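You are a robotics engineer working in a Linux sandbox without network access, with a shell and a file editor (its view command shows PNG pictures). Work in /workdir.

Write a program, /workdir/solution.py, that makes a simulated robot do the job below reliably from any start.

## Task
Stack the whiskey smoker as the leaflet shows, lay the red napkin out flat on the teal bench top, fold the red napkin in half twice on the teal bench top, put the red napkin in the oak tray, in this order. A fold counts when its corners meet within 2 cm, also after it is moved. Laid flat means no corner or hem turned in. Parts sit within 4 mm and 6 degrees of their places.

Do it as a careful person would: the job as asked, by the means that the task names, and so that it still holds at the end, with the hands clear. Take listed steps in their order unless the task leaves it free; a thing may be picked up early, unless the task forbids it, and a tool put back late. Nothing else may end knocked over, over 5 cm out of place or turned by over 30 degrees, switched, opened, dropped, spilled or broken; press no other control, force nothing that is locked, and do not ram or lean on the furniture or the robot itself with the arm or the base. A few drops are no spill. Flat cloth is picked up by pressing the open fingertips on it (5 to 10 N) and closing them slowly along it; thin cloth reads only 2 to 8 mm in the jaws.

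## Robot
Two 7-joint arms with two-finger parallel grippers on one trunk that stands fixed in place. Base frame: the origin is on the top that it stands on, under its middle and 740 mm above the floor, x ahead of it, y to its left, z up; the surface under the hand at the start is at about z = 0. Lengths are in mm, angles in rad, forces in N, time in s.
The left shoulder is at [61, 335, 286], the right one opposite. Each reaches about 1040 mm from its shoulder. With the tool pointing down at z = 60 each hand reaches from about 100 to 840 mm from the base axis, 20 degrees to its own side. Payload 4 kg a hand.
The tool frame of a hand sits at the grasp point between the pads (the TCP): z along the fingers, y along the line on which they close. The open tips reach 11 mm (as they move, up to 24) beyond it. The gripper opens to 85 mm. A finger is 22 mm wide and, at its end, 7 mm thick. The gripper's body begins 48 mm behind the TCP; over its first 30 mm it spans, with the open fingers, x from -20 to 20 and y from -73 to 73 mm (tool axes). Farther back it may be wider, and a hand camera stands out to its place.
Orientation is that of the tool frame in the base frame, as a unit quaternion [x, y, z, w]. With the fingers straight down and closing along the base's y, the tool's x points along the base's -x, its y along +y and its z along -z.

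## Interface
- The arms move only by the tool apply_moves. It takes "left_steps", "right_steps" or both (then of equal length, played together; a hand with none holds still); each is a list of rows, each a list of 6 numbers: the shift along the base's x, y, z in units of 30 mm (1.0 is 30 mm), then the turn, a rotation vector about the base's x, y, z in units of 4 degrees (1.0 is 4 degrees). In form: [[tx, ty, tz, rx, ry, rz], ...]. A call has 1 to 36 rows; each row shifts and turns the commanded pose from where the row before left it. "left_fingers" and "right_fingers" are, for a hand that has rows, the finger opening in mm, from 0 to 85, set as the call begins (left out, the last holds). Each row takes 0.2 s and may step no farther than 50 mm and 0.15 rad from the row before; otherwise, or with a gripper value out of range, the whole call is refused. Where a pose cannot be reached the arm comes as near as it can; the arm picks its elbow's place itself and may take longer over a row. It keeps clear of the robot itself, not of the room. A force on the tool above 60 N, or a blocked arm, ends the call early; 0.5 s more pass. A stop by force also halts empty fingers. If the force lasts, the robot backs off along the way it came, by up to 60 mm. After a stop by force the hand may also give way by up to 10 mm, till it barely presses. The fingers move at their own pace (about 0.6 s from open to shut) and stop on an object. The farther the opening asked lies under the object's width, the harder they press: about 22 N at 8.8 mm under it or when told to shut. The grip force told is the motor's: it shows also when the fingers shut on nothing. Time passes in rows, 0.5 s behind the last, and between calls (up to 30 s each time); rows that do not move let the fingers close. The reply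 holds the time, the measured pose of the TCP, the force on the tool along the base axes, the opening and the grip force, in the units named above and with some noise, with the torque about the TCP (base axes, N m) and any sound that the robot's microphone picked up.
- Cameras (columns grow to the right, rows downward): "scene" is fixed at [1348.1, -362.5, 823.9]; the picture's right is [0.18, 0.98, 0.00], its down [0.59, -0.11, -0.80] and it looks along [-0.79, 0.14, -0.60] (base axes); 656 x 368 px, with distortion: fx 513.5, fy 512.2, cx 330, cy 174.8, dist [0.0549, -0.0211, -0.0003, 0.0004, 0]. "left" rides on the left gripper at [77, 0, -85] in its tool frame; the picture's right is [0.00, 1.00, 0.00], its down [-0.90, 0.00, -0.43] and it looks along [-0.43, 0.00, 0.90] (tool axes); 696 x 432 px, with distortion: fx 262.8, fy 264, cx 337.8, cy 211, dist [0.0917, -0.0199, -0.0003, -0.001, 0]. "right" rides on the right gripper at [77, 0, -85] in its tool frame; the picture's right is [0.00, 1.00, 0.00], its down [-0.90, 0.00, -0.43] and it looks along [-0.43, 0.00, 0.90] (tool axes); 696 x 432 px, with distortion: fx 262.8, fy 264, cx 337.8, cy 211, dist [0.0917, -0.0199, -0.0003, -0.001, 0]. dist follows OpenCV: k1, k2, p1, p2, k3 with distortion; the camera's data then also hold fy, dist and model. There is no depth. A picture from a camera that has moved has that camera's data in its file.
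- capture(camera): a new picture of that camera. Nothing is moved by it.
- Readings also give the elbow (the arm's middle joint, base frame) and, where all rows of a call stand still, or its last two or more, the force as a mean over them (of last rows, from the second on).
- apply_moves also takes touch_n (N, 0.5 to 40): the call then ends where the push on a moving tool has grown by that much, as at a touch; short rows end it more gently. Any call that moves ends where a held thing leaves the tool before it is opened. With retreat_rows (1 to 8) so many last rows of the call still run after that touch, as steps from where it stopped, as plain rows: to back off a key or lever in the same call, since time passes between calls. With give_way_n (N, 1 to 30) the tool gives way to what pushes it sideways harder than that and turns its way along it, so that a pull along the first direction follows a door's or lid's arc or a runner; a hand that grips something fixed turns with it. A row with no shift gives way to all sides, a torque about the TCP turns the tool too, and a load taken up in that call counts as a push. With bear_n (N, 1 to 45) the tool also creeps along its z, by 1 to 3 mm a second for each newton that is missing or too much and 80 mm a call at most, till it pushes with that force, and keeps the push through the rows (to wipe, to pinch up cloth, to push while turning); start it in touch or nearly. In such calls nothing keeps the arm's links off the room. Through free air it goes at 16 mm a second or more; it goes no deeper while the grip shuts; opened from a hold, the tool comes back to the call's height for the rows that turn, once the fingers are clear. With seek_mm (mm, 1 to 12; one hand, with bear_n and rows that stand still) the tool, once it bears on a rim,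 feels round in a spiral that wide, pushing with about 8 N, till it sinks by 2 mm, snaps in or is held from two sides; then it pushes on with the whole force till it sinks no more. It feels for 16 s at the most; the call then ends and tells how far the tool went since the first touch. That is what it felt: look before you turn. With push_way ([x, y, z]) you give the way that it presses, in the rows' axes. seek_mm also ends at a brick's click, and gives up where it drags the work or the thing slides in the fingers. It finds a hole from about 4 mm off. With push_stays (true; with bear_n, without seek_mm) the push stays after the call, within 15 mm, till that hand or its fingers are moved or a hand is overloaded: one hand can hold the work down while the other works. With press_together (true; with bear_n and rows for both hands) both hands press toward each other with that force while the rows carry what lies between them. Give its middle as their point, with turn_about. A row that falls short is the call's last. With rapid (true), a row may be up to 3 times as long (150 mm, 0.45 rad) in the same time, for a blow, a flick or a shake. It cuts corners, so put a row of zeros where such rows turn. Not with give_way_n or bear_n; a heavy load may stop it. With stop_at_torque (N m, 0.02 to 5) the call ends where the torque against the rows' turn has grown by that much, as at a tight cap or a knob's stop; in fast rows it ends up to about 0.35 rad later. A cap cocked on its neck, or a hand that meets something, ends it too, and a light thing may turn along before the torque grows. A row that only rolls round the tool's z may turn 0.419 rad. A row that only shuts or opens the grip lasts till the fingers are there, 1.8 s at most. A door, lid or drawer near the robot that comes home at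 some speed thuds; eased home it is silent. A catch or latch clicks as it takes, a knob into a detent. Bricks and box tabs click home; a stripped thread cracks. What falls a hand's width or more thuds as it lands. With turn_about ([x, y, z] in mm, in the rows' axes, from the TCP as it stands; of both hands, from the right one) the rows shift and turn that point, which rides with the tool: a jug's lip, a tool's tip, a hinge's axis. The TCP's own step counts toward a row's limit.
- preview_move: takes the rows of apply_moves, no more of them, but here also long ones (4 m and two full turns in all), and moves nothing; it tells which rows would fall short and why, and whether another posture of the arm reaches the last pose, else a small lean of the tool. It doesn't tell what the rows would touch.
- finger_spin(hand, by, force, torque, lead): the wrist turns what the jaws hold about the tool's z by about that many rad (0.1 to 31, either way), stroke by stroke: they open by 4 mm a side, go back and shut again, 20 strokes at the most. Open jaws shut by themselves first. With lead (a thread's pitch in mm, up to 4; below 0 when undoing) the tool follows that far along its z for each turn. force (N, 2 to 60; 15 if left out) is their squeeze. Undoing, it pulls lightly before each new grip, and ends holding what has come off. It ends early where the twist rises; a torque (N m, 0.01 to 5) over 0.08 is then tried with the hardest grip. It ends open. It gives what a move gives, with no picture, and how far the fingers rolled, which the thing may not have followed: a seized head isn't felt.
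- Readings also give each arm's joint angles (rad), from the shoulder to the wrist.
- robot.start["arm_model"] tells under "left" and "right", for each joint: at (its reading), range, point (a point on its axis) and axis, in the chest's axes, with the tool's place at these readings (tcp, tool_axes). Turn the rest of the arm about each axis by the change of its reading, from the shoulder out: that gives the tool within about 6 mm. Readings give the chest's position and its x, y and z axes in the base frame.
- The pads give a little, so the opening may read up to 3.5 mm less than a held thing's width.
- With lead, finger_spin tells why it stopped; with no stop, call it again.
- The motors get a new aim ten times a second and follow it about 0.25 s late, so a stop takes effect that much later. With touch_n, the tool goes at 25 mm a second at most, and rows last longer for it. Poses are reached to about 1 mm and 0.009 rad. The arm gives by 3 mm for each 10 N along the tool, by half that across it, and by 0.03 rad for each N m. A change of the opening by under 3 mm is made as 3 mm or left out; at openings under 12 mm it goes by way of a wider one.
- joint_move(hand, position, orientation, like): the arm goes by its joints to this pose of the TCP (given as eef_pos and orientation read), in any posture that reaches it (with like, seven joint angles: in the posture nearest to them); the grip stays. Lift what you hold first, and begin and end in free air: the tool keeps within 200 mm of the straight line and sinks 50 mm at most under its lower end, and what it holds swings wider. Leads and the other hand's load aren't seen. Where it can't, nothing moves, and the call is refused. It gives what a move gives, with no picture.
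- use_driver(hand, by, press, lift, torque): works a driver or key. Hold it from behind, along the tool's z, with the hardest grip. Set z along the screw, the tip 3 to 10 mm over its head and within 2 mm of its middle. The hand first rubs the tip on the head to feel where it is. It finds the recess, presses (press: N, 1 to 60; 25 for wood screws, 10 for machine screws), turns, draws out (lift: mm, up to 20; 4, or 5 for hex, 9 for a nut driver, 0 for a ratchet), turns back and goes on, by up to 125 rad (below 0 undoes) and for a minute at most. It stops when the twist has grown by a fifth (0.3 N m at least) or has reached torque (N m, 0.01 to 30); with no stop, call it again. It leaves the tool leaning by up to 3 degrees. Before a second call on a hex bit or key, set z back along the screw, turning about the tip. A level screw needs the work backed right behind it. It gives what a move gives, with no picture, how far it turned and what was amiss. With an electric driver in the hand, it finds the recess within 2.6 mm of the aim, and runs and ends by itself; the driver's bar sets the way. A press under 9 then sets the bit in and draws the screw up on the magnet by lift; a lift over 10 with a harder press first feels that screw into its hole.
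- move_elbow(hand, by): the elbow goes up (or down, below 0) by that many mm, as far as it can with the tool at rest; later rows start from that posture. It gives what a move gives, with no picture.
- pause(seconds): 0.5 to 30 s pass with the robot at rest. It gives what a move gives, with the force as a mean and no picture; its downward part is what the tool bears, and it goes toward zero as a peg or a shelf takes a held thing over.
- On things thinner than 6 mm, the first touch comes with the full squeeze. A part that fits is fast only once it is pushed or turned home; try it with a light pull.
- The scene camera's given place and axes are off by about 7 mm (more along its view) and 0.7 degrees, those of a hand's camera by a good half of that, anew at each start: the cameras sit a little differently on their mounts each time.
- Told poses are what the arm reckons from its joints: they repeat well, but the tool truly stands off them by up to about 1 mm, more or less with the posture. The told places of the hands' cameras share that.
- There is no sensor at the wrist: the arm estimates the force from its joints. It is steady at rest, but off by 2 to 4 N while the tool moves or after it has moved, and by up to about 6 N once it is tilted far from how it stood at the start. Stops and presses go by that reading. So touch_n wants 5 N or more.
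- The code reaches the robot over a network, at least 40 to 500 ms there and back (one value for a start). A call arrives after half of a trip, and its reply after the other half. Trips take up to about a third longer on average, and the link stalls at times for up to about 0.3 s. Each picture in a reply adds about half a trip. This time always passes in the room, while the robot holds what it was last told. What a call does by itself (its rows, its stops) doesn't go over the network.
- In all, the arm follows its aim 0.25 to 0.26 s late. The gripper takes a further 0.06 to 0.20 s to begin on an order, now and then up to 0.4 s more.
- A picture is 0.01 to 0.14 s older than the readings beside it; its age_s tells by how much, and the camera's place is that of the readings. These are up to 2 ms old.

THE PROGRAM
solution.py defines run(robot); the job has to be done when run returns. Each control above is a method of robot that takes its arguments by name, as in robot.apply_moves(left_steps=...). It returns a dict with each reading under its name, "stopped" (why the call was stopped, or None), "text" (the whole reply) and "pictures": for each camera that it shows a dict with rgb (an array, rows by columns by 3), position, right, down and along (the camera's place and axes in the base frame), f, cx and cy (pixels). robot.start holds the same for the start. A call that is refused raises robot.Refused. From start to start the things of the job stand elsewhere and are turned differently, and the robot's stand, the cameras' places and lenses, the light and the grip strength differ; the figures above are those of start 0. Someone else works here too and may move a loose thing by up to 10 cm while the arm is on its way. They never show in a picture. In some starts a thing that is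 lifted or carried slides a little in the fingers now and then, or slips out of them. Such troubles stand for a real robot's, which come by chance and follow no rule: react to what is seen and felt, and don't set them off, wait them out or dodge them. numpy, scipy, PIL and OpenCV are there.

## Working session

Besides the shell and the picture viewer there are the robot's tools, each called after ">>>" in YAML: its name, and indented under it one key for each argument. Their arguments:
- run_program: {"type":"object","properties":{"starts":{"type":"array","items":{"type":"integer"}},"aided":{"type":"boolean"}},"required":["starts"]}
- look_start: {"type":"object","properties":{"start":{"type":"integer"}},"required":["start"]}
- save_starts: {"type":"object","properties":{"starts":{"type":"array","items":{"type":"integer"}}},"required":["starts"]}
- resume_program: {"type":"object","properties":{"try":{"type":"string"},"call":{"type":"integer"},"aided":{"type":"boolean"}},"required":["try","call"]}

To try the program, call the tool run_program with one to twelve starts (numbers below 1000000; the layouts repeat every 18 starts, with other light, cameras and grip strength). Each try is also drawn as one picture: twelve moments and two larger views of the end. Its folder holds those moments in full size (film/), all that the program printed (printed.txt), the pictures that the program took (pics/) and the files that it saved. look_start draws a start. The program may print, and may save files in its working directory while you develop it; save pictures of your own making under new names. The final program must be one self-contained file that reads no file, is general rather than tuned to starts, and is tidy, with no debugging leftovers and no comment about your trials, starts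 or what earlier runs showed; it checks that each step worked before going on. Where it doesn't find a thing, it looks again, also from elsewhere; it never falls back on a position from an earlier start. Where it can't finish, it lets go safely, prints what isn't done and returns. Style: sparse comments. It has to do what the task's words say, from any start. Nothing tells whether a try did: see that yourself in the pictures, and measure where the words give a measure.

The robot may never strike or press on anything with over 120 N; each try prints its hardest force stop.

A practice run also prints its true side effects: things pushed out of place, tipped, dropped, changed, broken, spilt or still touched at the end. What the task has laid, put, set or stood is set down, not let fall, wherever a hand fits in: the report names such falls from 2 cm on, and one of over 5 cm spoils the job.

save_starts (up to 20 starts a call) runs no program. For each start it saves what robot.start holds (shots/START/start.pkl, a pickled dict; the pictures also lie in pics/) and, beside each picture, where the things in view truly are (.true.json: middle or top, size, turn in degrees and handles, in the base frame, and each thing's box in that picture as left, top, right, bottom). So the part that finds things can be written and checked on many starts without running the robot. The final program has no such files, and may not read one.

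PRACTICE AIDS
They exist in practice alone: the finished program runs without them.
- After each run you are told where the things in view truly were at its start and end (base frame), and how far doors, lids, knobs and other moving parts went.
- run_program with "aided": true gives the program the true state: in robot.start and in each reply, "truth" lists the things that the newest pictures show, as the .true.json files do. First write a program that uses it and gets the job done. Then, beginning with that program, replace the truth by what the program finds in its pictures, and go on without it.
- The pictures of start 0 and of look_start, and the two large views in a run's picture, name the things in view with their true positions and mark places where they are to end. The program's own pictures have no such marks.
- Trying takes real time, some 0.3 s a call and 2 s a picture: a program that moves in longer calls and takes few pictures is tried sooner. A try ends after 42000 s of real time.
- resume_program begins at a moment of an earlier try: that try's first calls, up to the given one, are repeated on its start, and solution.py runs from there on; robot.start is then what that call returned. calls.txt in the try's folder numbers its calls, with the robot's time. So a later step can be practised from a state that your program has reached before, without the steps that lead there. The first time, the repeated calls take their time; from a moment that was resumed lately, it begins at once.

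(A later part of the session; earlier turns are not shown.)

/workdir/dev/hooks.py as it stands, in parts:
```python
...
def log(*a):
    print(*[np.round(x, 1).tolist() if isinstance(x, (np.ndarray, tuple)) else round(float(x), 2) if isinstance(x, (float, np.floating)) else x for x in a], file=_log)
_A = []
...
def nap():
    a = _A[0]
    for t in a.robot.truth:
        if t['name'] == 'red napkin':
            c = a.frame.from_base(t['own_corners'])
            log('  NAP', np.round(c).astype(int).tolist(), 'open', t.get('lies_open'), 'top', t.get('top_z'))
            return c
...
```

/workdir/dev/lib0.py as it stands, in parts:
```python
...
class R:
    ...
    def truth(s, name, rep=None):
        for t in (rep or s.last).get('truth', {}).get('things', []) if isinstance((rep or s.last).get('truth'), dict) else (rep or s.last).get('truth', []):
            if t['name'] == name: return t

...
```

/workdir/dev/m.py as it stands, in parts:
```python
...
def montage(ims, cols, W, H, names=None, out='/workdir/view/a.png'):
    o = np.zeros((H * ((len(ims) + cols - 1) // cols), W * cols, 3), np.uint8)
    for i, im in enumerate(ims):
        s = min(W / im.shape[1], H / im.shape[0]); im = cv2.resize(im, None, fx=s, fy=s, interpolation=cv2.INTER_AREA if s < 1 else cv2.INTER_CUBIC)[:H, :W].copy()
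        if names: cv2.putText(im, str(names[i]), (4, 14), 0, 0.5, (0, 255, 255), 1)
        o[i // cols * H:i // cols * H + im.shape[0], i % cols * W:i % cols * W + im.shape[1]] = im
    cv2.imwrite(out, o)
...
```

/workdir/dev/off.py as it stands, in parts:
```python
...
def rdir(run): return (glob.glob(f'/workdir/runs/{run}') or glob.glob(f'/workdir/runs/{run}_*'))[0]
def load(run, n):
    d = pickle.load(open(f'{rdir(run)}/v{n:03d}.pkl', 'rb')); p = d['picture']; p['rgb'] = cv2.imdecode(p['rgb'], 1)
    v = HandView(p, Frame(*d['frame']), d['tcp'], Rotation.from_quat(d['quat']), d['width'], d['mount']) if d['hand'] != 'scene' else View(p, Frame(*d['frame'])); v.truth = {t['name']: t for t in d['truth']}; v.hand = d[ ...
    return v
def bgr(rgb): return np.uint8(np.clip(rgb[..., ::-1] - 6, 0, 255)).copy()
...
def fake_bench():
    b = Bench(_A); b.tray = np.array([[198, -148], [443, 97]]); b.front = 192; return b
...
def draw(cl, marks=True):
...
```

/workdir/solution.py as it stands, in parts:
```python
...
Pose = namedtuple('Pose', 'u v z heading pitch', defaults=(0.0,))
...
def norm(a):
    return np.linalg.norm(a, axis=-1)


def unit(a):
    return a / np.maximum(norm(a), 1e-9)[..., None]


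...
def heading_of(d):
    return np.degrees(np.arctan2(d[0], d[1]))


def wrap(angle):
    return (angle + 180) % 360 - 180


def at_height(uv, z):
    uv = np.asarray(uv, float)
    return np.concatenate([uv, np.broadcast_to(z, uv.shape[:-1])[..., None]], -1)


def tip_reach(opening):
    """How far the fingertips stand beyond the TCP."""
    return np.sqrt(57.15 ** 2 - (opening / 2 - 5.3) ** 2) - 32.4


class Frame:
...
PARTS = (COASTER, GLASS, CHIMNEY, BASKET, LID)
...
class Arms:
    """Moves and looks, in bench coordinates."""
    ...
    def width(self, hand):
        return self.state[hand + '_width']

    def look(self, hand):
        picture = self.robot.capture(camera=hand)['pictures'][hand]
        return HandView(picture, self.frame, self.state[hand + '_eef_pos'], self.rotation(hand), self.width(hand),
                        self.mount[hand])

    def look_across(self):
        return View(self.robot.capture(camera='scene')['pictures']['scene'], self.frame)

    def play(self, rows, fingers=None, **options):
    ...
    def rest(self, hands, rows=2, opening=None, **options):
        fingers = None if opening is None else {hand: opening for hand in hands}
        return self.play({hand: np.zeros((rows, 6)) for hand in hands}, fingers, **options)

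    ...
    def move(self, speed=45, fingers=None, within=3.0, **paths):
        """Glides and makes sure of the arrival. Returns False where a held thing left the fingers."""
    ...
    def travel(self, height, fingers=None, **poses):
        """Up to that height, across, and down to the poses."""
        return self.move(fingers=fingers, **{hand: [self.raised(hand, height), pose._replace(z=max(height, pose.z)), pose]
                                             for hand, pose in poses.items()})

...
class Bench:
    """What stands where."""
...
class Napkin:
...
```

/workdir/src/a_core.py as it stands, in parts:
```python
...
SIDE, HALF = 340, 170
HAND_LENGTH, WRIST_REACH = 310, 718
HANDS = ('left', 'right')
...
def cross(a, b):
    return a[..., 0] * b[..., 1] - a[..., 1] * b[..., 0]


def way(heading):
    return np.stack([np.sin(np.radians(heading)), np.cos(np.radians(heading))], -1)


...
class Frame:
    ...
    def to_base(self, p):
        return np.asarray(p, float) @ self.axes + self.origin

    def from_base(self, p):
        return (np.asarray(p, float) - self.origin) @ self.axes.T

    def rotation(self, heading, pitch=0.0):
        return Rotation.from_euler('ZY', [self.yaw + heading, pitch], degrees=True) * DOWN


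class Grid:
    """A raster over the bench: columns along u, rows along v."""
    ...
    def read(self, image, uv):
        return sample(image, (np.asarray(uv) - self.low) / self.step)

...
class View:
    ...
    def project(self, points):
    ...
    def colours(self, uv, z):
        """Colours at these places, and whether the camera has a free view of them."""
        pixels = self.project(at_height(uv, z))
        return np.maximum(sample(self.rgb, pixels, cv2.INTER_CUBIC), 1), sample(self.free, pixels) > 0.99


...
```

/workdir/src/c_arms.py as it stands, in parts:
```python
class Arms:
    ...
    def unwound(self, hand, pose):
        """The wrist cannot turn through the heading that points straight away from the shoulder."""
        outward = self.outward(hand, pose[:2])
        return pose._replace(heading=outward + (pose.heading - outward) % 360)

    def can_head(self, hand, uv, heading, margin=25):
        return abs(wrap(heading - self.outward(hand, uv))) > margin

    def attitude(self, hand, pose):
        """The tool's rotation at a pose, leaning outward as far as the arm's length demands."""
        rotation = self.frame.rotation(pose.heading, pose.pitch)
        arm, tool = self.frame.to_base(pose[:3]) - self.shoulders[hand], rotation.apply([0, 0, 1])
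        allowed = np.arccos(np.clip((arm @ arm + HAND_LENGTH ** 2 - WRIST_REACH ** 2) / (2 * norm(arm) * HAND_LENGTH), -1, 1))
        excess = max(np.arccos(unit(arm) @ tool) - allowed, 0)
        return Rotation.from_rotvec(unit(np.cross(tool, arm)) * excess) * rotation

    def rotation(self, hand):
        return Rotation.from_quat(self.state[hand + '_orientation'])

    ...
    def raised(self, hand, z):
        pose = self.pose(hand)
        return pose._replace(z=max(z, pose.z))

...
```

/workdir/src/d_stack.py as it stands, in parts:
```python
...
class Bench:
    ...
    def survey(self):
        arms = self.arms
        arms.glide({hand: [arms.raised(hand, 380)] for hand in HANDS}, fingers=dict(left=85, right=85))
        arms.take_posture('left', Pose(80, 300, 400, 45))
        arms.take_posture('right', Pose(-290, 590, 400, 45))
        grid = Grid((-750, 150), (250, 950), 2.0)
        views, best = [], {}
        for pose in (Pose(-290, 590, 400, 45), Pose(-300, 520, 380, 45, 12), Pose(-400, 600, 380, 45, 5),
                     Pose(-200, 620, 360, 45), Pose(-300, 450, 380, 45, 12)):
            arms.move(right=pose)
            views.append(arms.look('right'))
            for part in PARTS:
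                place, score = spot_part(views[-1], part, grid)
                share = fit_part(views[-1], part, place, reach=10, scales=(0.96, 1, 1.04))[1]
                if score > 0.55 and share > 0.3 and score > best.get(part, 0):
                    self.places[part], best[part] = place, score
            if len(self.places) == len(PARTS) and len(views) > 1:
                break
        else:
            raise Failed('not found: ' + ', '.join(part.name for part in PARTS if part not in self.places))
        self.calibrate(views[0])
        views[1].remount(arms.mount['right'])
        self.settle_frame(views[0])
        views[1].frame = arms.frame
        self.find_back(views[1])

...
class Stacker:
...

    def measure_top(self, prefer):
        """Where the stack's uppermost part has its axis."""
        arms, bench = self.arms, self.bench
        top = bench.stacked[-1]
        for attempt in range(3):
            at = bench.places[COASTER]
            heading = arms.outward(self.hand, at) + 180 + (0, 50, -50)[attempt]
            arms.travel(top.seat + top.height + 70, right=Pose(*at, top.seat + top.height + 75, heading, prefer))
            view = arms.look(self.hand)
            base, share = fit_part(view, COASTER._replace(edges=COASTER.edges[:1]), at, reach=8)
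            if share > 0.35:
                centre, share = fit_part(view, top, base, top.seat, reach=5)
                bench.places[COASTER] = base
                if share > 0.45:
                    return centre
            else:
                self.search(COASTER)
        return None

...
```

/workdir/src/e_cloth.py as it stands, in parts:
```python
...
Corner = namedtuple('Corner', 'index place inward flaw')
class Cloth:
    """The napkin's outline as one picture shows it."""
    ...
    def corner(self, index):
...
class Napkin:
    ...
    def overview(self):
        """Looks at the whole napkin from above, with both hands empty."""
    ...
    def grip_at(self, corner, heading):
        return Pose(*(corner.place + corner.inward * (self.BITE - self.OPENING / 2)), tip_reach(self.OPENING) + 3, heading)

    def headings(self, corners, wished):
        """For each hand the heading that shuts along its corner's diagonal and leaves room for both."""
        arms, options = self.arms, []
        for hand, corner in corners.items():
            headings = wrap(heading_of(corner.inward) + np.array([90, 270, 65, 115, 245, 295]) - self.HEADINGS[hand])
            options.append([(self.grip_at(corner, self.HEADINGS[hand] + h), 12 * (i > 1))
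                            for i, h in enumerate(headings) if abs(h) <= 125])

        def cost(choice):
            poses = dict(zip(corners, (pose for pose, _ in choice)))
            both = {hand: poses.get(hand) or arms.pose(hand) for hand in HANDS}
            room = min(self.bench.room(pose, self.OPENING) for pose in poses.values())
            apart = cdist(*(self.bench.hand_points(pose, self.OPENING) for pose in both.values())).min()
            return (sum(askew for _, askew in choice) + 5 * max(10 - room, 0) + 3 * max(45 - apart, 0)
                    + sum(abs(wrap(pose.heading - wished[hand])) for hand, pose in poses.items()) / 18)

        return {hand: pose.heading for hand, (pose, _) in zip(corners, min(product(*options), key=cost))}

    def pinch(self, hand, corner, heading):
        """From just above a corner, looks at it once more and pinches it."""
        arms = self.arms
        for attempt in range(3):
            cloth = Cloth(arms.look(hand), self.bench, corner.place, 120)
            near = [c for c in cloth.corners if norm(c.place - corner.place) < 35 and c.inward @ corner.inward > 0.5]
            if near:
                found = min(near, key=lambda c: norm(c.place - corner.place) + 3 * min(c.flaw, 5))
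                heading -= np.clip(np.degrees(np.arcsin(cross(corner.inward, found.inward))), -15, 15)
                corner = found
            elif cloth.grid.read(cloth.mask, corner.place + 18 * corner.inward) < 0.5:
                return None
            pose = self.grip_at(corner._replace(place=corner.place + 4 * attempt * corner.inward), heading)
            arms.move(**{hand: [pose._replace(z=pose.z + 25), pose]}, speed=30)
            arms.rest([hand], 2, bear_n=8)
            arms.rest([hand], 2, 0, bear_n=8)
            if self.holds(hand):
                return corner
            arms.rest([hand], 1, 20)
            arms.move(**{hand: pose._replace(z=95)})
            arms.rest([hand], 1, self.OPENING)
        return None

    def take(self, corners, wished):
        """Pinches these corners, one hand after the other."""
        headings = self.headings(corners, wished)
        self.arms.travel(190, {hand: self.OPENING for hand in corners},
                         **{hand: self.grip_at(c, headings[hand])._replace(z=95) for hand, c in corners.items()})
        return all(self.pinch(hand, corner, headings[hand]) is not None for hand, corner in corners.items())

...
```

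```bash
cd /workdir; cat > dev/show.py <<'E'
"""show.py cols size kind run... : orthos of the cloth looks of runs. kind: o(verview) p(inch) t(ail) a(ll)"""
from off import *
import re
cols, size, kind = int(sys.argv[1]), int(sys.argv[2]), sys.argv[3]
ims, names, b = [], [], fake_bench()
for spec in sys.argv[4:]:
    run, _, rng = spec.partition(':'); lo, hi = map(int, rng.split('-')) if rng else (0, 999)
    for line in open(rdir(run) + '/log.txt'):
        m = re.match(r'\s*look (\w+) v(\d+) (\w+)', line)
        if m and lo <= int(m[2]) <= hi and m[3] not in ('survey', 'calibrate', 'settle_frame', 'pick', 'measure_top', 'search') and (kind == 'a' or m[3][0] in kind):
            v = load(run, int(m[2])); tcp = v.frame.from_base(v.tcp)
            cl = Cloth(v, b, tcp[:2], 100) if tcp[2] < 150 else Cloth(v, b)
            ims.append(draw(cl)); names.append(run.replace('_start', 's') + ' ' + m[2])
montage(ims, cols, size, size, names); print(len(ims))
E
cd dev; python3 show.py 6 260 ot 023_start1 023_start19 023_start37; cd ..; grep -v -E "look|^ #" runs/023_start37/log.txt | cut -c1-190 | tail -62
```

```text
15
> spread 340
< spread True
> lay_down
> release
> overview
  cloth v017 area 0.55 whole 1 (124 -219 f7.8) (164 -166 f1.7) (95 15 f0.3) (-190 -9 f5.2) (-206 -49 f10.6) (-202 -83 f11.0) (-151 -201 f6.9)
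  NAP [[-192, -9, 7], [-117, -106, 1], [161, -163, 8], [94, 16, 1]] open 0.56 top 31.0
< overview 
> take_by_hem
> pinch left 128.8
  cloth v018 area 0.11 whole 0 (94 19 f0.2)
  NAP [[-192, -9, 7], [-117, -106, 1], [161, -163, 8], [94, 16, 1]] open 0.56 top 31.0
< pinch 
> pinch right 62.86
  cloth v019 area 0.10 whole 0 (-188 -0 f3.3) (-205 -49 f12.2) (-203 -89 f16.9)
  NAP [[-189, 0, 1], [-116, -105, 1], [166, -160, 8], [87, 11, 1]] open 0.6 top 29.0
  cloth v020 area 0.11 whole 0 (-191 9 f4.3) (-204 -47 f11.4) (-197 -89 f12.4)
  NAP [[-192, 10, 1], [-118, -105, 1], [165, -162, 7], [87, 11, 1]] open 0.61 top 26.0
< pinch 
< take_by_hem 240.28
> spread 240.28
< spread True
> lay_down
> release
> overview
  cloth v021 area 0.95 whole 1 (140 -169 f7.7) (164 -151 f5.4) (165 164 f0.4) (-167 159 f0.5) (-165 -167 f2.2)
  NAP [[-164, -168, 1], [-172, 160, 1], [161, 164, 6], [151, -155, 10]] open 0.99 top 10.0
< overview 
> take_by_hem
> pinch left 138.09
  cloth v022 area 0.11 whole 0 (165 166 f0.9)
  NAP [[-164, -168, 1], [-172, 160, 1], [161, 164, 6], [151, -155, 10]] open 0.99 top 10.0
< pinch 
> pinch right 43.18
  cloth v023 area 0.10 whole 0 (-151 180 f0.3)
  NAP [[-145, -150, 1], [-151, 179, 1], [156, 161, 6], [170, -128, 10]] open 0.96 top 11.0
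< pinch 
< take_by_hem 286.81
> spread 286.81
< spread True
> lay_down
> release
> overview
  cloth v024 area 0.95 whole 1 (162 -188 f0.9) (185 139 f1.6) (-146 162 f1.4) (-166 -154 f4.4)
  NAP [[-148, 161, 1], [-158, -159, 10], [160, -186, 7], [178, 142, 1]] open 0.99 top 10.0
< overview 
Traceback (most recent call last):
  File "solution.py", line 1151, in run
    _run(Counting(robot))
    ~~~~^^^^^^^^^^^^^^^^^
  File "solution.py", line 1073, in run
    n.lay_flat()
    ~~~~~~~~~~^^
  File "solution.py", line 1138, in g
    r = f(s, *a, **k)
  File "solution.py", line 1045, in lay_flat
    cloth = self.overview()
  File "solution.py", line 1070, in overview
    if count[0] > 3: raise Failed('enough')
                     ^^^^^^^^^^^^^^^^^^^^^^
<run_path>.Failed: enough
```

View /workdir/view/a.png

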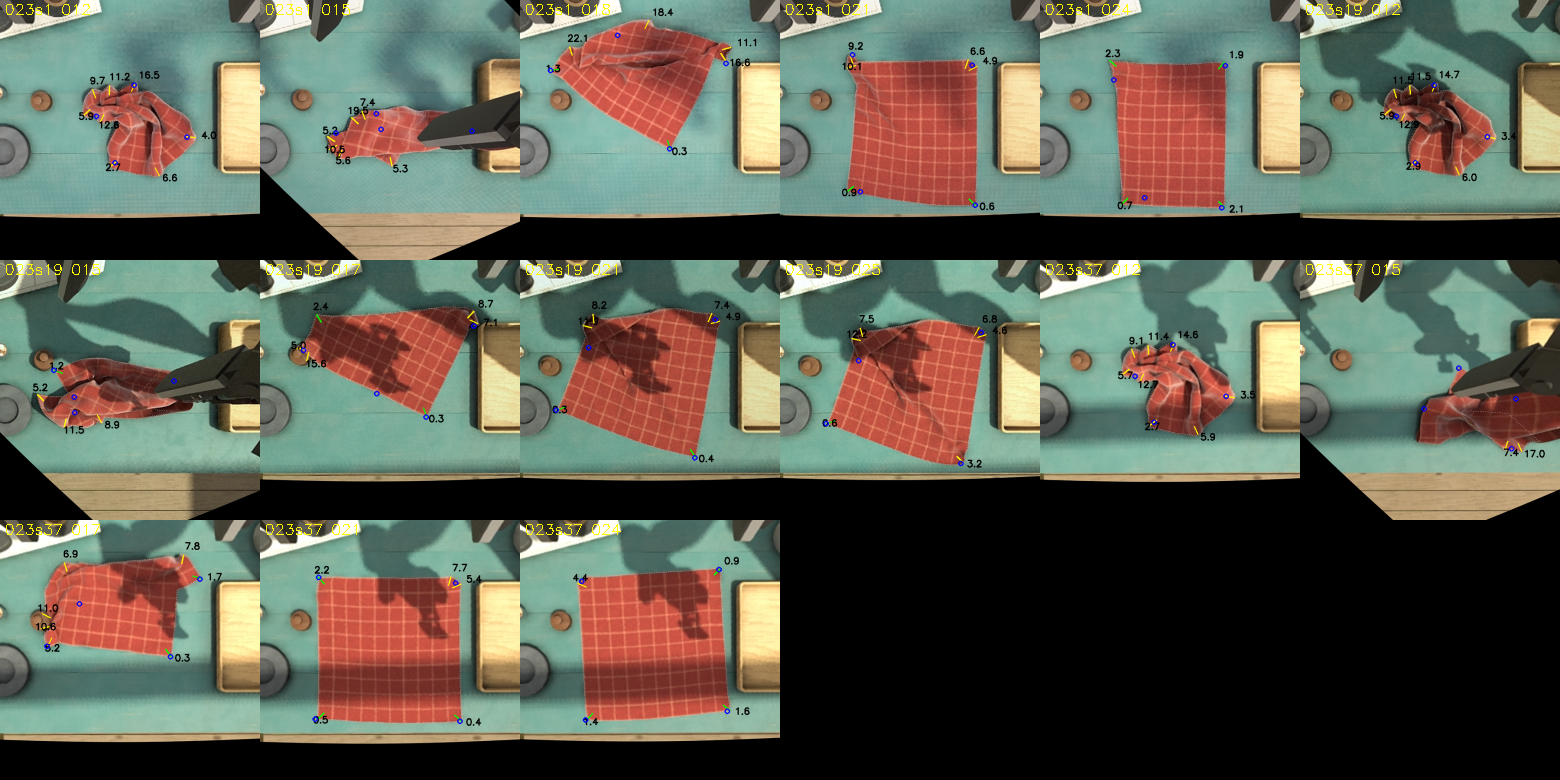

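```bash
cd /workdir/dev; cat > t7.py <<'E'
from off import *
ims=[];names=[]
for run,n in (('023_start37',21),('023_start37',24),('023_start1',24)):
    v=load(run,n); cs=v.frame.from_base(v.truth['red napkin']['own_corners'])
    for c in cs:
        g=Grid(c[:2]-50,c[:2]+50,0.4); im=bgr(v.colours(g.uv,1)[0]*1.3); cv2.circle(im,(125,125),3,(255,0,0),1); ims.append(im); names.append('%s %d %s'%(run[-2:],n,np.int32(c)))
for run,n in (('023_start37',18),('023_start37',19),('023_start37',20),('023_start37',22),('023_start37',23),('023_start1',22),('023_start1',23),('023_start19',22),('023_start19',20)):
    v=load(run,n); c=v.frame.from_base(v.tcp)
    g=Grid(c[:2]-50,c[:2]+50,0.4); im=bgr(v.colours(g.uv,1)[0]*1.3); ims.append(im); names.append('%s %d'%(run[-2:],n))
montage(ims,7,220,220,names)
E
python3 t7.py; cd ..; sed -n '/take_by_tail/,$p' runs/023_start37/log.txt | grep -E "^ #|^[<>]" | cut -c1-140 | head -48
```

```text
> take_by_tail 0
 #29 t62 r(-230.6 -60.3 329.4 h135 p0) w85.2 g0 Fz0  
 #30 t67 l(140.9 16.9 95.4 h173 p-0) w45.2 g0 Fz1  
> pinch left 173.18
 #32 t68 l(139.7 14.0 25.0 h175 p0) w45.2 g0 Fz-0  
 #33 t69 l(138.3 13.6 22.1 h175 p0) w46.1 g1 Fz8 {'bear_n': 8} 
 #34 t71 l(137.4 14.1 25.1 h175 p0) w1.5 g22 Fz7 {'bear_n': 8} 
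< pinch 
 #35 t75 l(-56.8 19.7 523.8 h180 p-0) w1.5 g22 Fz-0  
 #36 t76 l(-60.2 20.0 530.6 h180 p-0) w1.5 g22 Fz-1  
 #37 t78 l(-59.9 19.6 531.2 h180 p-0) w1.5 g23 Fz-1  
> hanging_length left
< hanging_length 500.0
 #39 t83 l(185.6 20.6 210.0 h180 p-0) w1.5 g22 Fz1  
 #40 t84 r(-149.4 0.5 259.3 h135 p5) w85.2 g0 Fz-0  
 #42 t87 r(-6.6 43.8 94.8 h154 p0) w45.2 g0 Fz0  
> pinch right 153.73
 #44 t89 r(-4.0 26.7 25.6 h139 p-0) w45.2 g0 Fz0  
 #45 t90 r(-3.0 28.0 23.1 h139 p0) w46.1 g2 Fz8 {'bear_n': 8} 
 #46 t92 r(-3.2 29.2 25.7 h139 p0) w2.0 g26 Fz8 {'bear_n': 8} 
< pinch 
< take_by_tail 340
> spread 340
 #47 t93 l(184.6 20.7 210.1 h180 p-0) w1.5 g22 Fz1 r(-4.2 26.1 94.4 h139 p-0) w2.0 g26 Fz-0  
 #48 t94 l(184.5 20.7 210.0 h180 p-0) w1.5 g22 Fz1 r(-3.3 29.9 101.2 h139 p1) w2.0 g26 Fz-2  
 #49 t97 l(168.4 61.0 391.1 h90 p0) w1.5 g23 Fz-2 r(-165.9 60.2 390.1 h90 p-1) w2.0 g26 Fz-1  
 #50 t97 l(169.4 59.8 390.4 h90 p0) w1.5 g22 Fz-2 r(-168.2 60.8 390.5 h90 p0) w2.0 g26 Fz-1  
 #51 t99 l(173.4 60.0 391.2 h90 p1) w1.5 g23 Fz-1 r(-169.8 60.7 391.4 h90 p-1) w2.0 g25 Fz1 {'touch_n': 6} in row 4 (right hand): the force 
 #52 t104 l(163.6 -167.3 35.7 h46 p-0) w2.0 g23 Fz2 r(-168.8 -169.4 33.4 h134 p1) w2.0 g26 Fz1  
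 #53 t105 l(166.9 -168.7 36.0 h45 p0) w2.0 g23 Fz1 r(-167.1 -167.7 36.1 h135 p0) w2.0 g26 Fz-0  
< spread True
> lay_down
> release
 #54 t107 l(163.1 -168.0 37.8 h45 p1) w34.9 g0 Fz0 r(-166.4 -167.6 35.9 h135 p-0) w35.2 g0 Fz0  
 #55 t109 l(174.3 -169.2 106.8 h45 p-1) w34.9 g0 Fz-1 r(-170.7 -167.0 110.8 h135 p0) w35.2 g0 Fz-0  
 #56 t109 l(163.0 -167.1 109.3 h45 p1) w34.9 g0 Fz-0 r(-166.6 -167.0 109.9 h135 p-0) w35.2 g0 Fz-0  
> overview
 #57 t112 l(265.6 69.8 300.0 h90 p0) w84.8 g0 Fz-1 r(0.2 -60.8 430.6 h180 p10) w85.2 g0 Fz1  
< overview 
> take_by_hem
 #59 t117 l(89.3 8.1 95.2 h129 p-0) w44.9 g0 Fz1 r(-186.1 -16.7 94.7 h63 p0) w45.2 g0 Fz-0  
> pinch left 128.8
 #61 t119 l(89.9 13.4 25.0 h129 p-0) w44.9 g0 Fz-0  
 #62 t120 l(87.8 12.8 22.1 h129 p0) w45.6 g1 Fz8 {'bear_n': 8} 
 #63 t121 l(86.0 12.9 25.2 h129 p0) w1.5 g26 Fz8 {'bear_n': 8} 
< pinch 
> pinch right 62.86
 #65 t123 r(-184.4 -6.1 25.3 h56 p-0) w45.2 g0 Fz0  
```

View /workdir/view/a.png

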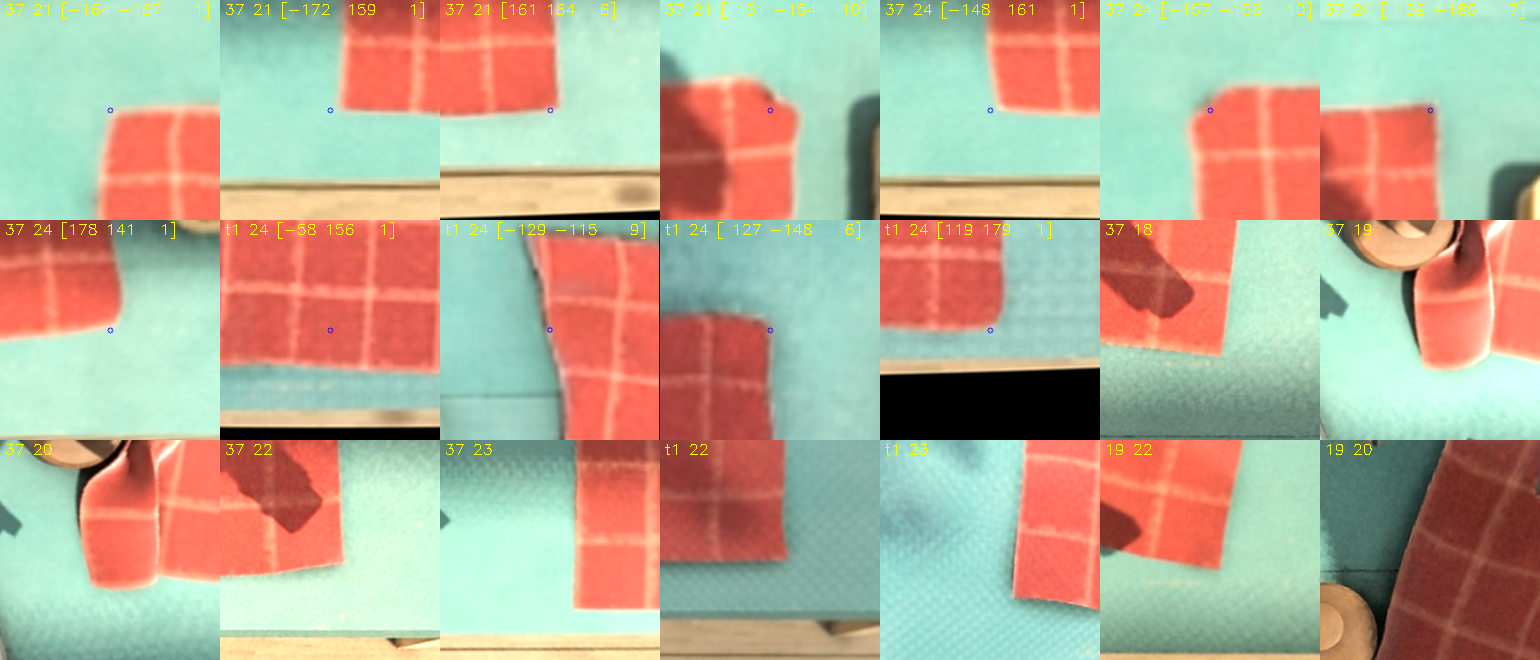

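```bash
cd /workdir; grep -B3 "v021 overview" runs/023_start37/log.txt | cut -c1-120; cat > dev/build.sh <<'E'
#!/bin/bash
# build.sh xN [setup run] : dev build
cd /workdir; cat src/[a-f]_*.py dev/$1.py dev/hooks.py > solution.py
if [ -n "$2" ]; then python3 - $2 >> solution.py <<'P'
import sys, pickle, numpy as np
d = pickle.load(open(f'/workdir/runs/{sys.argv[1]}/setup.pkl', 'rb'))
def plain(x):
    if isinstance(x, dict): return {k: plain(v) for k, v in x.items()}
    if isinstance(x, (tuple, list)): return [plain(v) for v in x]
    return np.asarray(x).tolist()
print('SETUP =', plain(d))
P
fi
python3 -m py_compile solution.py && echo built
E
cat >> dev/hooks.py <<'E'
def save_setup(arms, bench):
    pickle.dump(dict(mount=arms.mount, frame=(arms.frame.origin[:2], arms.frame.yaw), places={p.name: v for p, v in bench.places.items()}, front=bench.front, tray=bench.tray, back=bench.back, stacked=len(bench.stacked)), open('setup.pkl', 'wb'))
def restore(robot):
    arms = Arms.__new__(Arms); _A.append(arms); S = SETUP
    arms.robot, arms.state, arms.frame = robot, robot.start, Frame(*S['frame'])
    arms.mount = {h: np.array(m) for h, m in S['mount'].items()}
    arms.shoulders = {'left': np.array([61, 335, 286.]), 'right': np.array([61, -335, 286.])}
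    bench = Bench(arms); bench.places = {p: np.array(S['places'][p.name]) for p in PARTS}
    bench.front, bench.tray, bench.back = S['front'], np.array(S['tray']), np.array(S['back'])
    bench.stacked = list(PARTS[:S.get('stacked', 1)])
    save_setup(arms, bench)
    return arms, bench
def truth_corners(arms, hand='right'):
    v = arms.look(hand)
    for t in arms.robot.truth:
        if t['name'] == 'red napkin': return arms.frame.from_base(t['own_corners']), t
    arms.look_across()
    for t in arms.robot.truth:
        if t['name'] == 'red napkin': return arms.frame.from_base(t['own_corners']), t
E
cat > dev/x3.py <<'E'


def trial(arms, hand, k, opening, bite, shift, force=8):
    C, _ = truth_corners(arms, hand)
    tip = C[k, :2]; inward = unit(C[(k + 2) % 4, :2] - tip)
    h = [x for x in wrap(heading_of(inward) + np.array([90, 270]) - Napkin.HEADINGS[hand]) + Napkin.HEADINGS[hand] if abs(x - Napkin.HEADINGS[hand]) <= 90][0]
    pose = Pose(*(tip + inward * (bite - opening / 2)), tip_reach(opening) + 3, h)
    arms.travel(80, {hand: opening}, **{hand: pose})
    arms.rest([hand], 2, bear_n=force)
    step = np.r_[at_height(inward * opening / 2 * shift / 2, 0) @ arms.frame.axes / 30, 0, 0, 0]
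    arms.play({hand: [step, step]}, {hand: 0}, bear_n=force)
    w = arms.width(hand); p = arms.pose(hand)
    D, _ = truth_corners(arms, hand)
    arms.move(**{hand: p._replace(u=p.u + 15 * inward[0], v=p.v + 15 * inward[1], z=80)})
    E, _ = truth_corners(arms, hand); q = arms.pose(hand)
    arms.move(**{hand: p._replace(z=30)}, speed=20)
    arms.rest([hand], 1, 35)
    arms.move(**{hand: p._replace(z=95)})
    F, t = truth_corners(arms, hand)
    log('RESULT k%d open %d bite %d shift %.1f: w %.1f/%.1f far moved %.0f | held tip along %.0f dz %.0f | after z %.0f diag %.0f top %.0f' % (
        k, opening, bite, shift, w, q and arms.width(hand), norm(D[(k + 2) % 4] - C[(k + 2) % 4]), (E[k, :2] - q[:2]) @ -inward, E[k, 2] - q.z, F[k, 2], norm(F[k, :2] - F[(k + 2) % 4, :2]) - norm(C[k, :2] - C[(k + 2) % 4, :2]), t['top_z']))

def run(robot):
    arms, bench = restore(robot)
    for k, o, b, s in ((1, 60, 72, 1), (1, 45, 60, 1), (1, 45, 50, 1), (1, 60, 55, 1), (0, 35, 48, 1), (0, 60, 45, 1), (0, 45, 40, 1), (0, 45, 30, 1)):
        trial(arms, 'right', k, o, b, s)
E
dev/build.sh x3 023_start37
```

```text
 #82 t156 l(148.1 -146.0 109.9 h45 p0) w34.9 g0 Fz-2 r(-147.7 -147.4 109.3 h135 p0) w34.9 g0 Fz-1  
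> overview
 #83 t159 l(265.3 69.3 299.4 h90 p-0) w84.8 g0 Fz-1 r(-0.6 -60.6 431.0 h180 p10) w84.8 g0 Fz-0  
  look right v021 overview
built
```

>>> resume_program:
  try: "023_start37"
  call: 83
  aided: true

```text
start 37: the program ran to its end; ended at 246 s after 96 calls; force stops 0; side effects: none; picture: runs/024_start37/film.png
truly, at the start (base frame, mm): slate coaster middle [656.0, -227.0, 9.0], turned 155.0 degrees; tasting glass middle [729.0, -394.0, 33.0], turned 121.0 degrees; smoker chimney middle [650.0, -440.0, 18.0], turned 133.0 degrees; chip basket middle [570.0, -326.0, 12.0], turned 152.0 degrees; smoker lid middle [516.0, -246.0, 16.0], turned 134.0 degrees; red napkin middle [398.0, -69.0, 21.0], its own corners [[453.0, -134.0, 1.0], [340.0, -124.0, 1.0], [337.0, 47.0, 1.0], [497.0, -27.0, 1.0]], 31% lying open; teal bench top top [318.0, -177.0, 0.0], turned 135.0 degrees; leaflet middle [406.0, -484.0, 133.0], turned 150.0 degrees
truly, at the end (base frame, mm): slate coaster middle [656.0, -227.0, 9.0], turned 155.0 degrees; tasting glass middle [729.0, -394.0, 33.0], turned 121.0 degrees; smoker chimney middle [650.0, -440.0, 18.0], turned 133.0 degrees; chip basket middle [570.0, -326.0, 12.0], turned 152.0 degrees; smoker lid middle [516.0, -246.0, 16.0], turned 134.0 degrees; red napkin middle [410.0, -62.0, 3.0], its own corners [[426.0, -287.0, 9.0], [497.0, -56.0, 1.0], [421.0, 170.0, 5.0], [203.0, -64.0, 10.0]], 83% lying open; teal bench top top [318.0, -177.0, 0.0], turned 135.0 degrees; leaflet middle [406.0, -484.0, 133.0], turned 150.0 degrees; oak tray middle [173.0, 152.0, 13.0], turned 135.0 degrees
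```

```bash
cd /workdir; grep -h -E "RESULT|Error|Failed" runs/024*/log.txt
```

```text
RESULT k1 open 60 bite 72 shift 1.0: w 6.8/35.2 far moved 0 | held tip along 12 dz -38 | after z 1 diag -43 top 22
RESULT k1 open 45 bite 60 shift 1.0: w 3.6/34.9 far moved 0 | held tip along 13 dz -42 | after z 1 diag -38 top 19
RESULT k1 open 45 bite 50 shift 1.0: w 3.6/35.2 far moved 0 | held tip along 7 dz -39 | after z 1 diag -35 top 28
RESULT k1 open 60 bite 55 shift 1.0: w 8.3/35.5 far moved 1 | held tip along 4 dz -35 | after z 1 diag -44 top 33
RESULT k0 open 35 bite 48 shift 1.0: w 1.2/35.2 far moved 0 | held tip along 23 dz -27 | after z 1 diag -4 top 33
RESULT k0 open 60 bite 45 shift 1.0: w 1.5/34.9 far moved 1 | held tip along -1 dz -15 | after z 1 diag 0 top 33
RESULT k0 open 45 bite 40 shift 1.0: w 4.8/34.9 far moved 3 | held tip along -1 dz -11 | after z 1 diag 2 top 33
RESULT k0 open 45 bite 30 shift 1.0: w 1.5/34.9 far moved 0 | held tip along -1 dz -24 | after z 9 diag -1 top 33
```

```bash
cd /workdir/dev; cat > t8.py <<'E'
from off import *
run=sys.argv[1]; ims=[];names=[]
N=len(glob.glob(rdir(run)+'/v*.pkl'))
for j in (1,2,3):
  for t in range(N//4):
    v=load(run,4*t+1+j)
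    if j<3: c=np.int32(v.project(v.frame.from_base(v.tcp+v.rotation.apply([0,0,25])))); im=bgr(v.rgb*1.2)[max(c[1]-110,0):c[1]+110,c[0]-110:c[0]+110]
    else: c=v.frame.from_base(v.tcp); g=Grid(c[:2]-60,c[:2]+60,0.5); im=bgr(v.colours(g.uv,1)[0]*1.2)
    ims.append(im); names.append(str(t))
montage(ims,N//4,195,195,names)
E
python3 t8.py 024_start37
```

```text
(no output)
```

View /workdir/view/a.png

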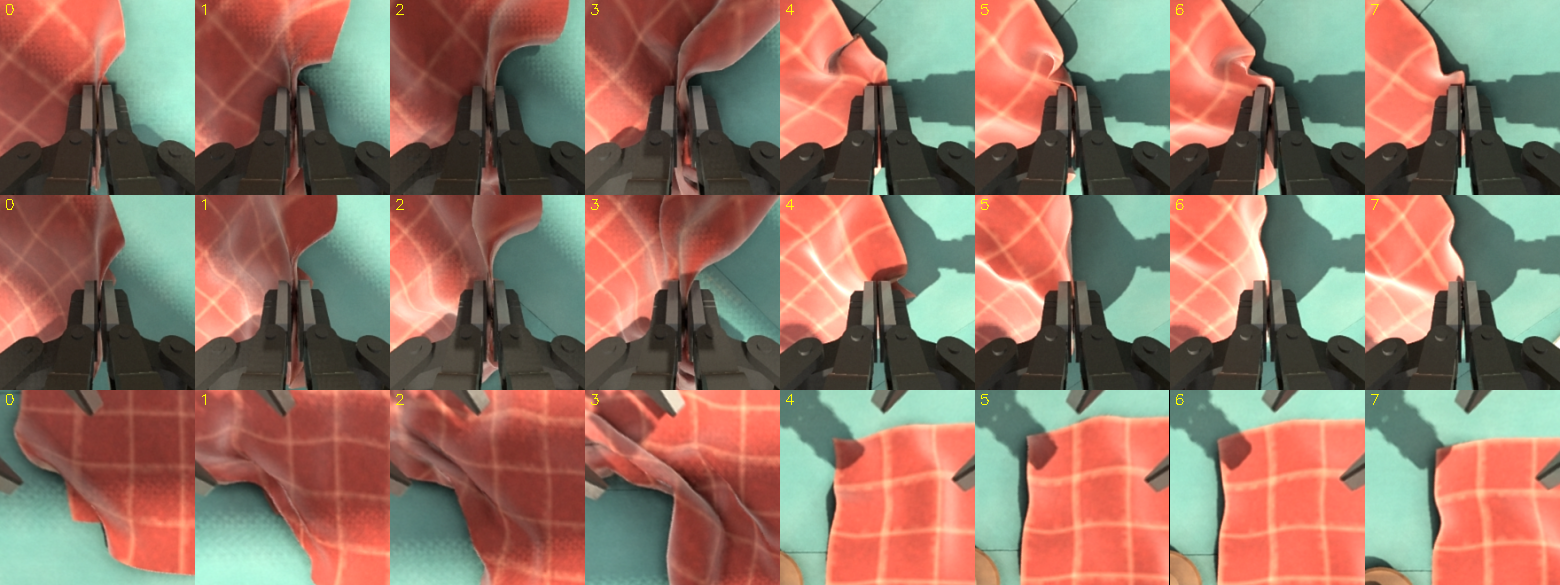

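```bash
cd /workdir; python3 - <<'E'
s=open('src/c_arms.py').read()
old=s[s.index("    def attitude"):s.index("    def rotation(self, hand)")]
new='''    def attitude(self, hand, pose):
        """The tool's rotation at a pose, leaning as far as it takes to keep the wrist within reach."""
        rotation = self.frame.rotation(pose.heading, pose.pitch)
        arm, tool = self.frame.to_base(pose[:3]) - self.shoulders[hand], rotation.apply([0, 0, 1])
        cosines = (arm @ arm + HAND_LENGTH ** 2 - np.square(WRIST_REACH)) / (2 * norm(arm) * HAND_LENGTH)
        angle = np.arccos(unit(arm) @ tool)
        excess = angle - np.clip(angle, *np.arccos(np.clip(cosines, -1, 1)))
        return Rotation.from_rotvec(unit(np.cross(tool, arm)) * excess) * rotation

'''
s=s.replace(old,new); open('src/c_arms.py','w').write(s)
s=open('src/a_core.py').read()
s=s.replace("HAND_LENGTH, WRIST_REACH = 310, 718","HAND_LENGTH, WRIST_REACH = 310, (265, 718)"); open('src/a_core.py','w').write(s)
s=open('src/e_cloth.py').read()
s=s.replace('''            headings = wrap(heading_of(corner.inward) + np.array([90, 270, 65, 115, 245, 295]) - self.HEADINGS[hand])
            options.append([(self.grip_at(corner, self.HEADINGS[hand] + h), 12 * (i > 1))
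                            for i, h in enumerate(headings) if abs(h) <= 125])
''','''            headings = heading_of(corner.inward) + np.array([90, 270, 65, 115, 245, 295])
            options.append([(self.grip_at(corner, h), 12 * (i > 1))
                            for i, h in enumerate(headings) if arms.can_head(hand, corner.place, h, 35)])
''')
s=s.replace('''            arms.rest([hand], 2, 0, bear_n=8)
''','''            follow = np.r_[at_height(corner.inward * self.OPENING / 4, 0) @ arms.frame.axes / 30, 0, 0, 0]
            arms.play({hand: [follow, follow]}, {hand: 0}, bear_n=8)
''')
s=s.replace('''            arms.rest([hand], 1, 20)
            arms.move(**{hand: pose._replace(z=95)})
''','''            arms.move(**{hand: [arms.raised(hand, 50), pose._replace(z=95)]})
''')
s+='''
    def turn_over(self, ends, pitches, floor=0):
        """Carries what both hands hold up and over to these poses, leaning apart on the way."""
        paths = {}
        for hand, end in ends.items():
            start, end = np.array(self.arms.pose(hand)), np.array(self.arms.unwound(hand, end))
            peak = 0.42 * norm(end[:2] - start[:2])
            paths[hand] = [Pose(*(start + (end - start) * share + [0, 0, peak * rise, 0, pitches[hand] * min(2 * rise, 1)]))
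                           for share, rise in ((0.03, 0.12), (0.2, 0.5), (0.42, 0.93), (0.58, 0.93), (0.8, 0.5), (0.97, 0.12), (1, 0))]
        return self.arms.move(speed=25, **paths)

    def fold(self, moving, fixed, headings, turns, pitches):
        if self.take(moving, headings):
            self.turn_over({hand: Pose(*(c.place + c.inward * self.BITE), 34, self.arms.pose(hand).heading + turns[hand])
                            for hand, c in fixed.items()}, pitches)
        self.release()
'''
open('src/e_cloth.py','w').write(s)
E
cat > dev/x4.py <<'E'


def four(cloth):
    box = cv2.boxPoints(cv2.minAreaRect(np.float32(cloth.points))).astype(float); mid = box.mean(0); out = {}
    for i, p in enumerate(box):
        inward = unit(unit(box[i - 1] - p) + unit(box[(i + 1) % 4] - p))
        c = min(cloth.corners, key=lambda c: norm(c.place - p))
        out[tuple(np.sign(p - mid).astype(int))] = c if c.flaw < 2.5 and norm(c.place - p) < 25 else Corner(0, c.place if norm(c.place - p) < 25 else p, inward, 5)
    return out

def run(robot):
    arms, bench = restore(robot); n = Napkin(arms, bench)
    # iron
    C, _ = truth_corners(arms); c = C[3, :2]; inward = unit(C[1, :2] - c)
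    arms.travel(200, dict(left=0), right=n.PARKED['right'], left=Pose(*(c + 22 * inward), 60, 45))
    arms.move(left=[Pose(*(c + 22 * inward), 29.5, 45), Pose(*(c - 2 * inward), 29.5, 45)], speed=12)
    arms.rest(['left'], 6, bear_n=12)
    arms.move(left=Pose(*c, 95, 45)); log('RESULT iron', C[3], truth_corners(arms, 'left')[0][3])
    k = four(n.overview())
    n.fold(dict(left=k[1, -1], right=k[-1, -1]), dict(left=k[1, 1], right=k[-1, 1]), dict(left=45, right=135), dict(left=90, right=-90), dict(left=0, right=0))
    k = four(n.overview())
    rel = n.release
    def release(*a):
        truth_corners(arms); nap(); arms.look_across(); rel(*a)
    n.release = release
    n.fold(dict(left=k[-1, 1], right=k[-1, -1]), dict(left=k[1, 1], right=k[1, -1]), dict(left=225, right=135), dict(left=-90, right=90), dict(left=-15, right=25))
    k = four(n.overview())
E
dev/build.sh x4 023_start37
```

```text
built
```

>>> resume_program:
  try: "023_start37"
  call: 83
  aided: true

```text
start 37: the program ran to its end; ended at 223 s after 41 calls; force stops 0; side effects: none; picture: runs/025_start37/film.png
truly, at the start (base frame, mm): slate coaster middle [656.0, -227.0, 9.0], turned 155.0 degrees; tasting glass middle [729.0, -394.0, 33.0], turned 121.0 degrees; smoker chimney middle [650.0, -440.0, 18.0], turned 133.0 degrees; chip basket middle [570.0, -326.0, 12.0], turned 152.0 degrees; smoker lid middle [516.0, -246.0, 16.0], turned 134.0 degrees; red napkin middle [398.0, -69.0, 21.0], its own corners [[453.0, -134.0, 1.0], [340.0, -124.0, 1.0], [337.0, 47.0, 1.0], [497.0, -27.0, 1.0]], 31% lying open; teal bench top top [318.0, -177.0, 0.0], turned 135.0 degrees; leaflet middle [406.0, -484.0, 133.0], turned 150.0 degrees
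truly, at the end (base frame, mm): slate coaster middle [656.0, -227.0, 9.0], turned 155.0 degrees; tasting glass middle [729.0, -394.0, 33.0], turned 121.0 degrees; smoker chimney middle [650.0, -440.0, 18.0], turned 133.0 degrees; chip basket middle [570.0, -326.0, 12.0], turned 152.0 degrees; smoker lid middle [516.0, -246.0, 16.0], turned 134.0 degrees; red napkin middle [428.0, 75.0, 7.0], its own corners [[445.0, 152.0, 26.0], [461.0, 17.0, 29.0], [433.0, 169.0, 1.0], [446.0, 159.0, 6.0]], 24% lying open; teal bench top top [318.0, -177.0, 0.0], turned 135.0 degrees; tray top [173.0, 152.0, 6.0], turned 135.0 degrees; oak tray middle [173.0, 152.0, 13.0], turned 135.0 degrees
```

```bash
cd /workdir; grep -v look runs/025*/log.txt | cut -c1-150 | tail -64; cd dev; python3 show.py 5 300 a 025_start37
```

```text
 #3 t164 l(152.5 -156.3 29.7 h45 p-0) w0.0 g20 Fz-2  
 #4 t166 l(151.8 -157.0 25.0 h45 p0) w0.0 g20 Fz12 {'bear_n': 12} 
 #5 t167 l(152.3 -153.0 90.1 h45 p0) w0.0 g21 Fz-1  
 #6 t168 l(150.1 -155.6 94.9 h45 p-0) w0.0 g21 Fz-2  
RESULT iron [151.1, -154.7, 10.0] [156.8, -163.1, 10.0]
> overview
 #8 t171 l(265.3 70.8 300.0 h90 p0) w84.8 g0 Fz-2 r(1.1 -60.5 430.5 h180 p10) w84.8 g0 Fz0  
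  cloth v003 area 0.95 whole 1 (164 -168 f2.1) (165 164 f0.5) (-166 159 f0.7) (-165 -168 f1.9)
  NAP [[-164, -168, 1], [-172, 160, 1], [161, 164, 6], [157, -163, 10]] open 1.0 top 10.0
< overview 
> fold
 #10 t174 l(158.2 -163.1 94.6 h44 p-0) w44.9 g0 Fz0 r(-159.9 -162.1 94.4 h133 p0) w44.9 g0 Fz0  
> pinch left 44.18
  cloth v004 area 0.10 whole 0 (160 -156 f11.4)
  NAP [[-164, -168, 1], [-172, 160, 1], [161, 164, 6], [157, -163, 10]] open 1.0 top 10.0
 #12 t176 l(154.3 -151.5 25.8 h33 p-0) w44.9 g0 Fz-0  
 #13 t177 l(152.2 -151.3 22.1 h33 p0) w46.1 g1 Fz8 {'bear_n': 8} 
 #14 t179 l(133.0 -140.8 25.2 h33 p1) w2.4 g3 Fz11 {'bear_n': 8} 
< pinch 
> pinch right 132.73
  cloth v005 area 0.11 whole 0 (-166 -169 f1.7)
  NAP [[-164, -168, 1], [-170, 159, 1], [164, 163, 6], [133, -143, 13]] open 0.98 top 13.0
 #16 t181 r(-160.7 -163.3 24.8 h134 p-0) w44.9 g0 Fz0  
 #17 t182 r(-160.7 -162.8 22.5 h134 p-0) w45.6 g1 Fz7 {'bear_n': 8} 
 #18 t183 r(-146.7 -147.8 24.9 h134 p0) w1.5 g26 Fz13 {'bear_n': 8} 
< pinch 
 #19 t188 l(145.0 145.3 27.4 h123 p-1) w2.4 g4 Fz0 r(-142.9 138.7 29.6 h44 p-1) w1.5 g26 Fz2  
 #20 t188 l(143.2 143.2 34.5 h123 p0) w2.4 g3 Fz-2 r(-143.5 137.6 33.4 h44 p0) w1.5 g26 Fz-1  
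> release
 #21 t190 l(143.2 143.4 34.2 h123 p0) w35.2 g0 Fz-2 r(-144.8 137.8 33.2 h44 p0) w35.5 g0 Fz0  
 #22 t191 l(143.3 143.7 110.3 h123 p0) w35.2 g0 Fz-1 r(-144.2 137.6 109.8 h44 p0) w35.5 g0 Fz-1  
> overview
 #23 t196 l(265.8 70.1 300.2 h90 p-0) w85.2 g0 Fz-1 r(-0.5 -58.8 431.2 h180 p10) w85.2 g0 Fz-1  
  cloth v006 area 0.47 whole 1 (169 12 f1.5) (162 163 f2.7) (123 174 f9.3) (-151 176 f5.2) (-168 159 f6.0) (-172 15 f3.1)
  NAP [[-150, 175, 15], [-172, 162, 1], [160, 166, 5], [147, 161, 14]] open 0.49 top 17.0
< overview 
> fold
 #25 t200 l(-163.3 153.5 94.8 h201 p0) w45.2 g0 Fz1 r(-166.3 19.9 94.9 h136 p0) w45.2 g0 Fz1  
> pinch left 200.97
  cloth v007 area 0.11 whole 0 (-142 178 f8.2) (-170 164 f3.8)
  NAP [[-150, 175, 15], [-172, 162, 1], [160, 166, 5], [147, 161, 14]] open 0.49 top 17.0
 #27 t202 l(-165.0 159.0 25.7 h193 p-0) w45.2 g0 Fz-0  
 #28 t203 l(-165.2 159.2 23.1 h193 p-0) w46.1 g1 Fz6 {'bear_n': 8} 
 #29 t205 l(-149.0 146.4 25.7 h193 p-0) w2.0 g23 Fz9 {'bear_n': 8} 
< pinch 
> pinch right 135.97
  cloth v008 area 0.11 whole 0 (-185 15 f0.6)
  NAP [[-147, 154, 14], [-170, 159, 1], [146, 171, 5], [128, 171, 14]] open 0.47 top 23.0
 #31 t206 r(-179.9 20.0 25.2 h138 p-0) w45.2 g0 Fz0  
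 #32 t207 r(-179.8 21.3 22.3 h138 p0) w46.1 g1 Fz8 {'bear_n': 8} 
 #33 t209 r(-165.7 35.8 25.2 h138 p0) w1.5 g25 Fz12 {'bear_n': 8} 
< pinch 
 #34 t214 l(144.1 140.6 27.0 h103 p0) w2.0 g24 Fz1 r(147.4 31.2 30.0 h227 p-0) w2.0 g26 Fz5  
 #35 t216 l(142.1 141.5 31.6 h103 p-0) w2.0 g24 Fz-6 r(145.7 31.1 33.9 h227 p0) w2.0 g26 Fz6  
  NAP [[133, 143, 20], [19, 80, 28], [147, 168, 1], [131, 171, 10]] open 0.24 top 33.0
  NAP [[133, 143, 20], [19, 80, 28], [147, 168, 1], [131, 171, 10]] open 0.24 top 33.0
> release
 #38 t218 l(141.7 143.8 32.2 h103 p0) w34.9 g0 Fz-1 r(145.1 29.0 32.9 h227 p0) w34.9 g0 Fz-0  
 #39 t220 l(141.9 143.0 111.8 h103 p0) w34.9 g0 Fz-3 r(144.9 28.1 107.5 h228 p-1) w34.9 g0 Fz0  
> overview
 #40 t222 l(264.2 68.7 299.9 h90 p-0) w84.8 g0 Fz-0 r(1.0 -58.8 431.1 h180 p10) w84.8 g0 Fz-1  
  cloth v011 area 0.23 whole 1 (145 16 f6.7) (175 37 f4.6) (158 185 f2.4) (-2 175 f0.9) (40 10 f2.2)
  NAP [[127, 165, 26], [20, 81, 29], [147, 168, 1], [131, 171, 6]] open 0.24 top 33.0
< overview 
10
```

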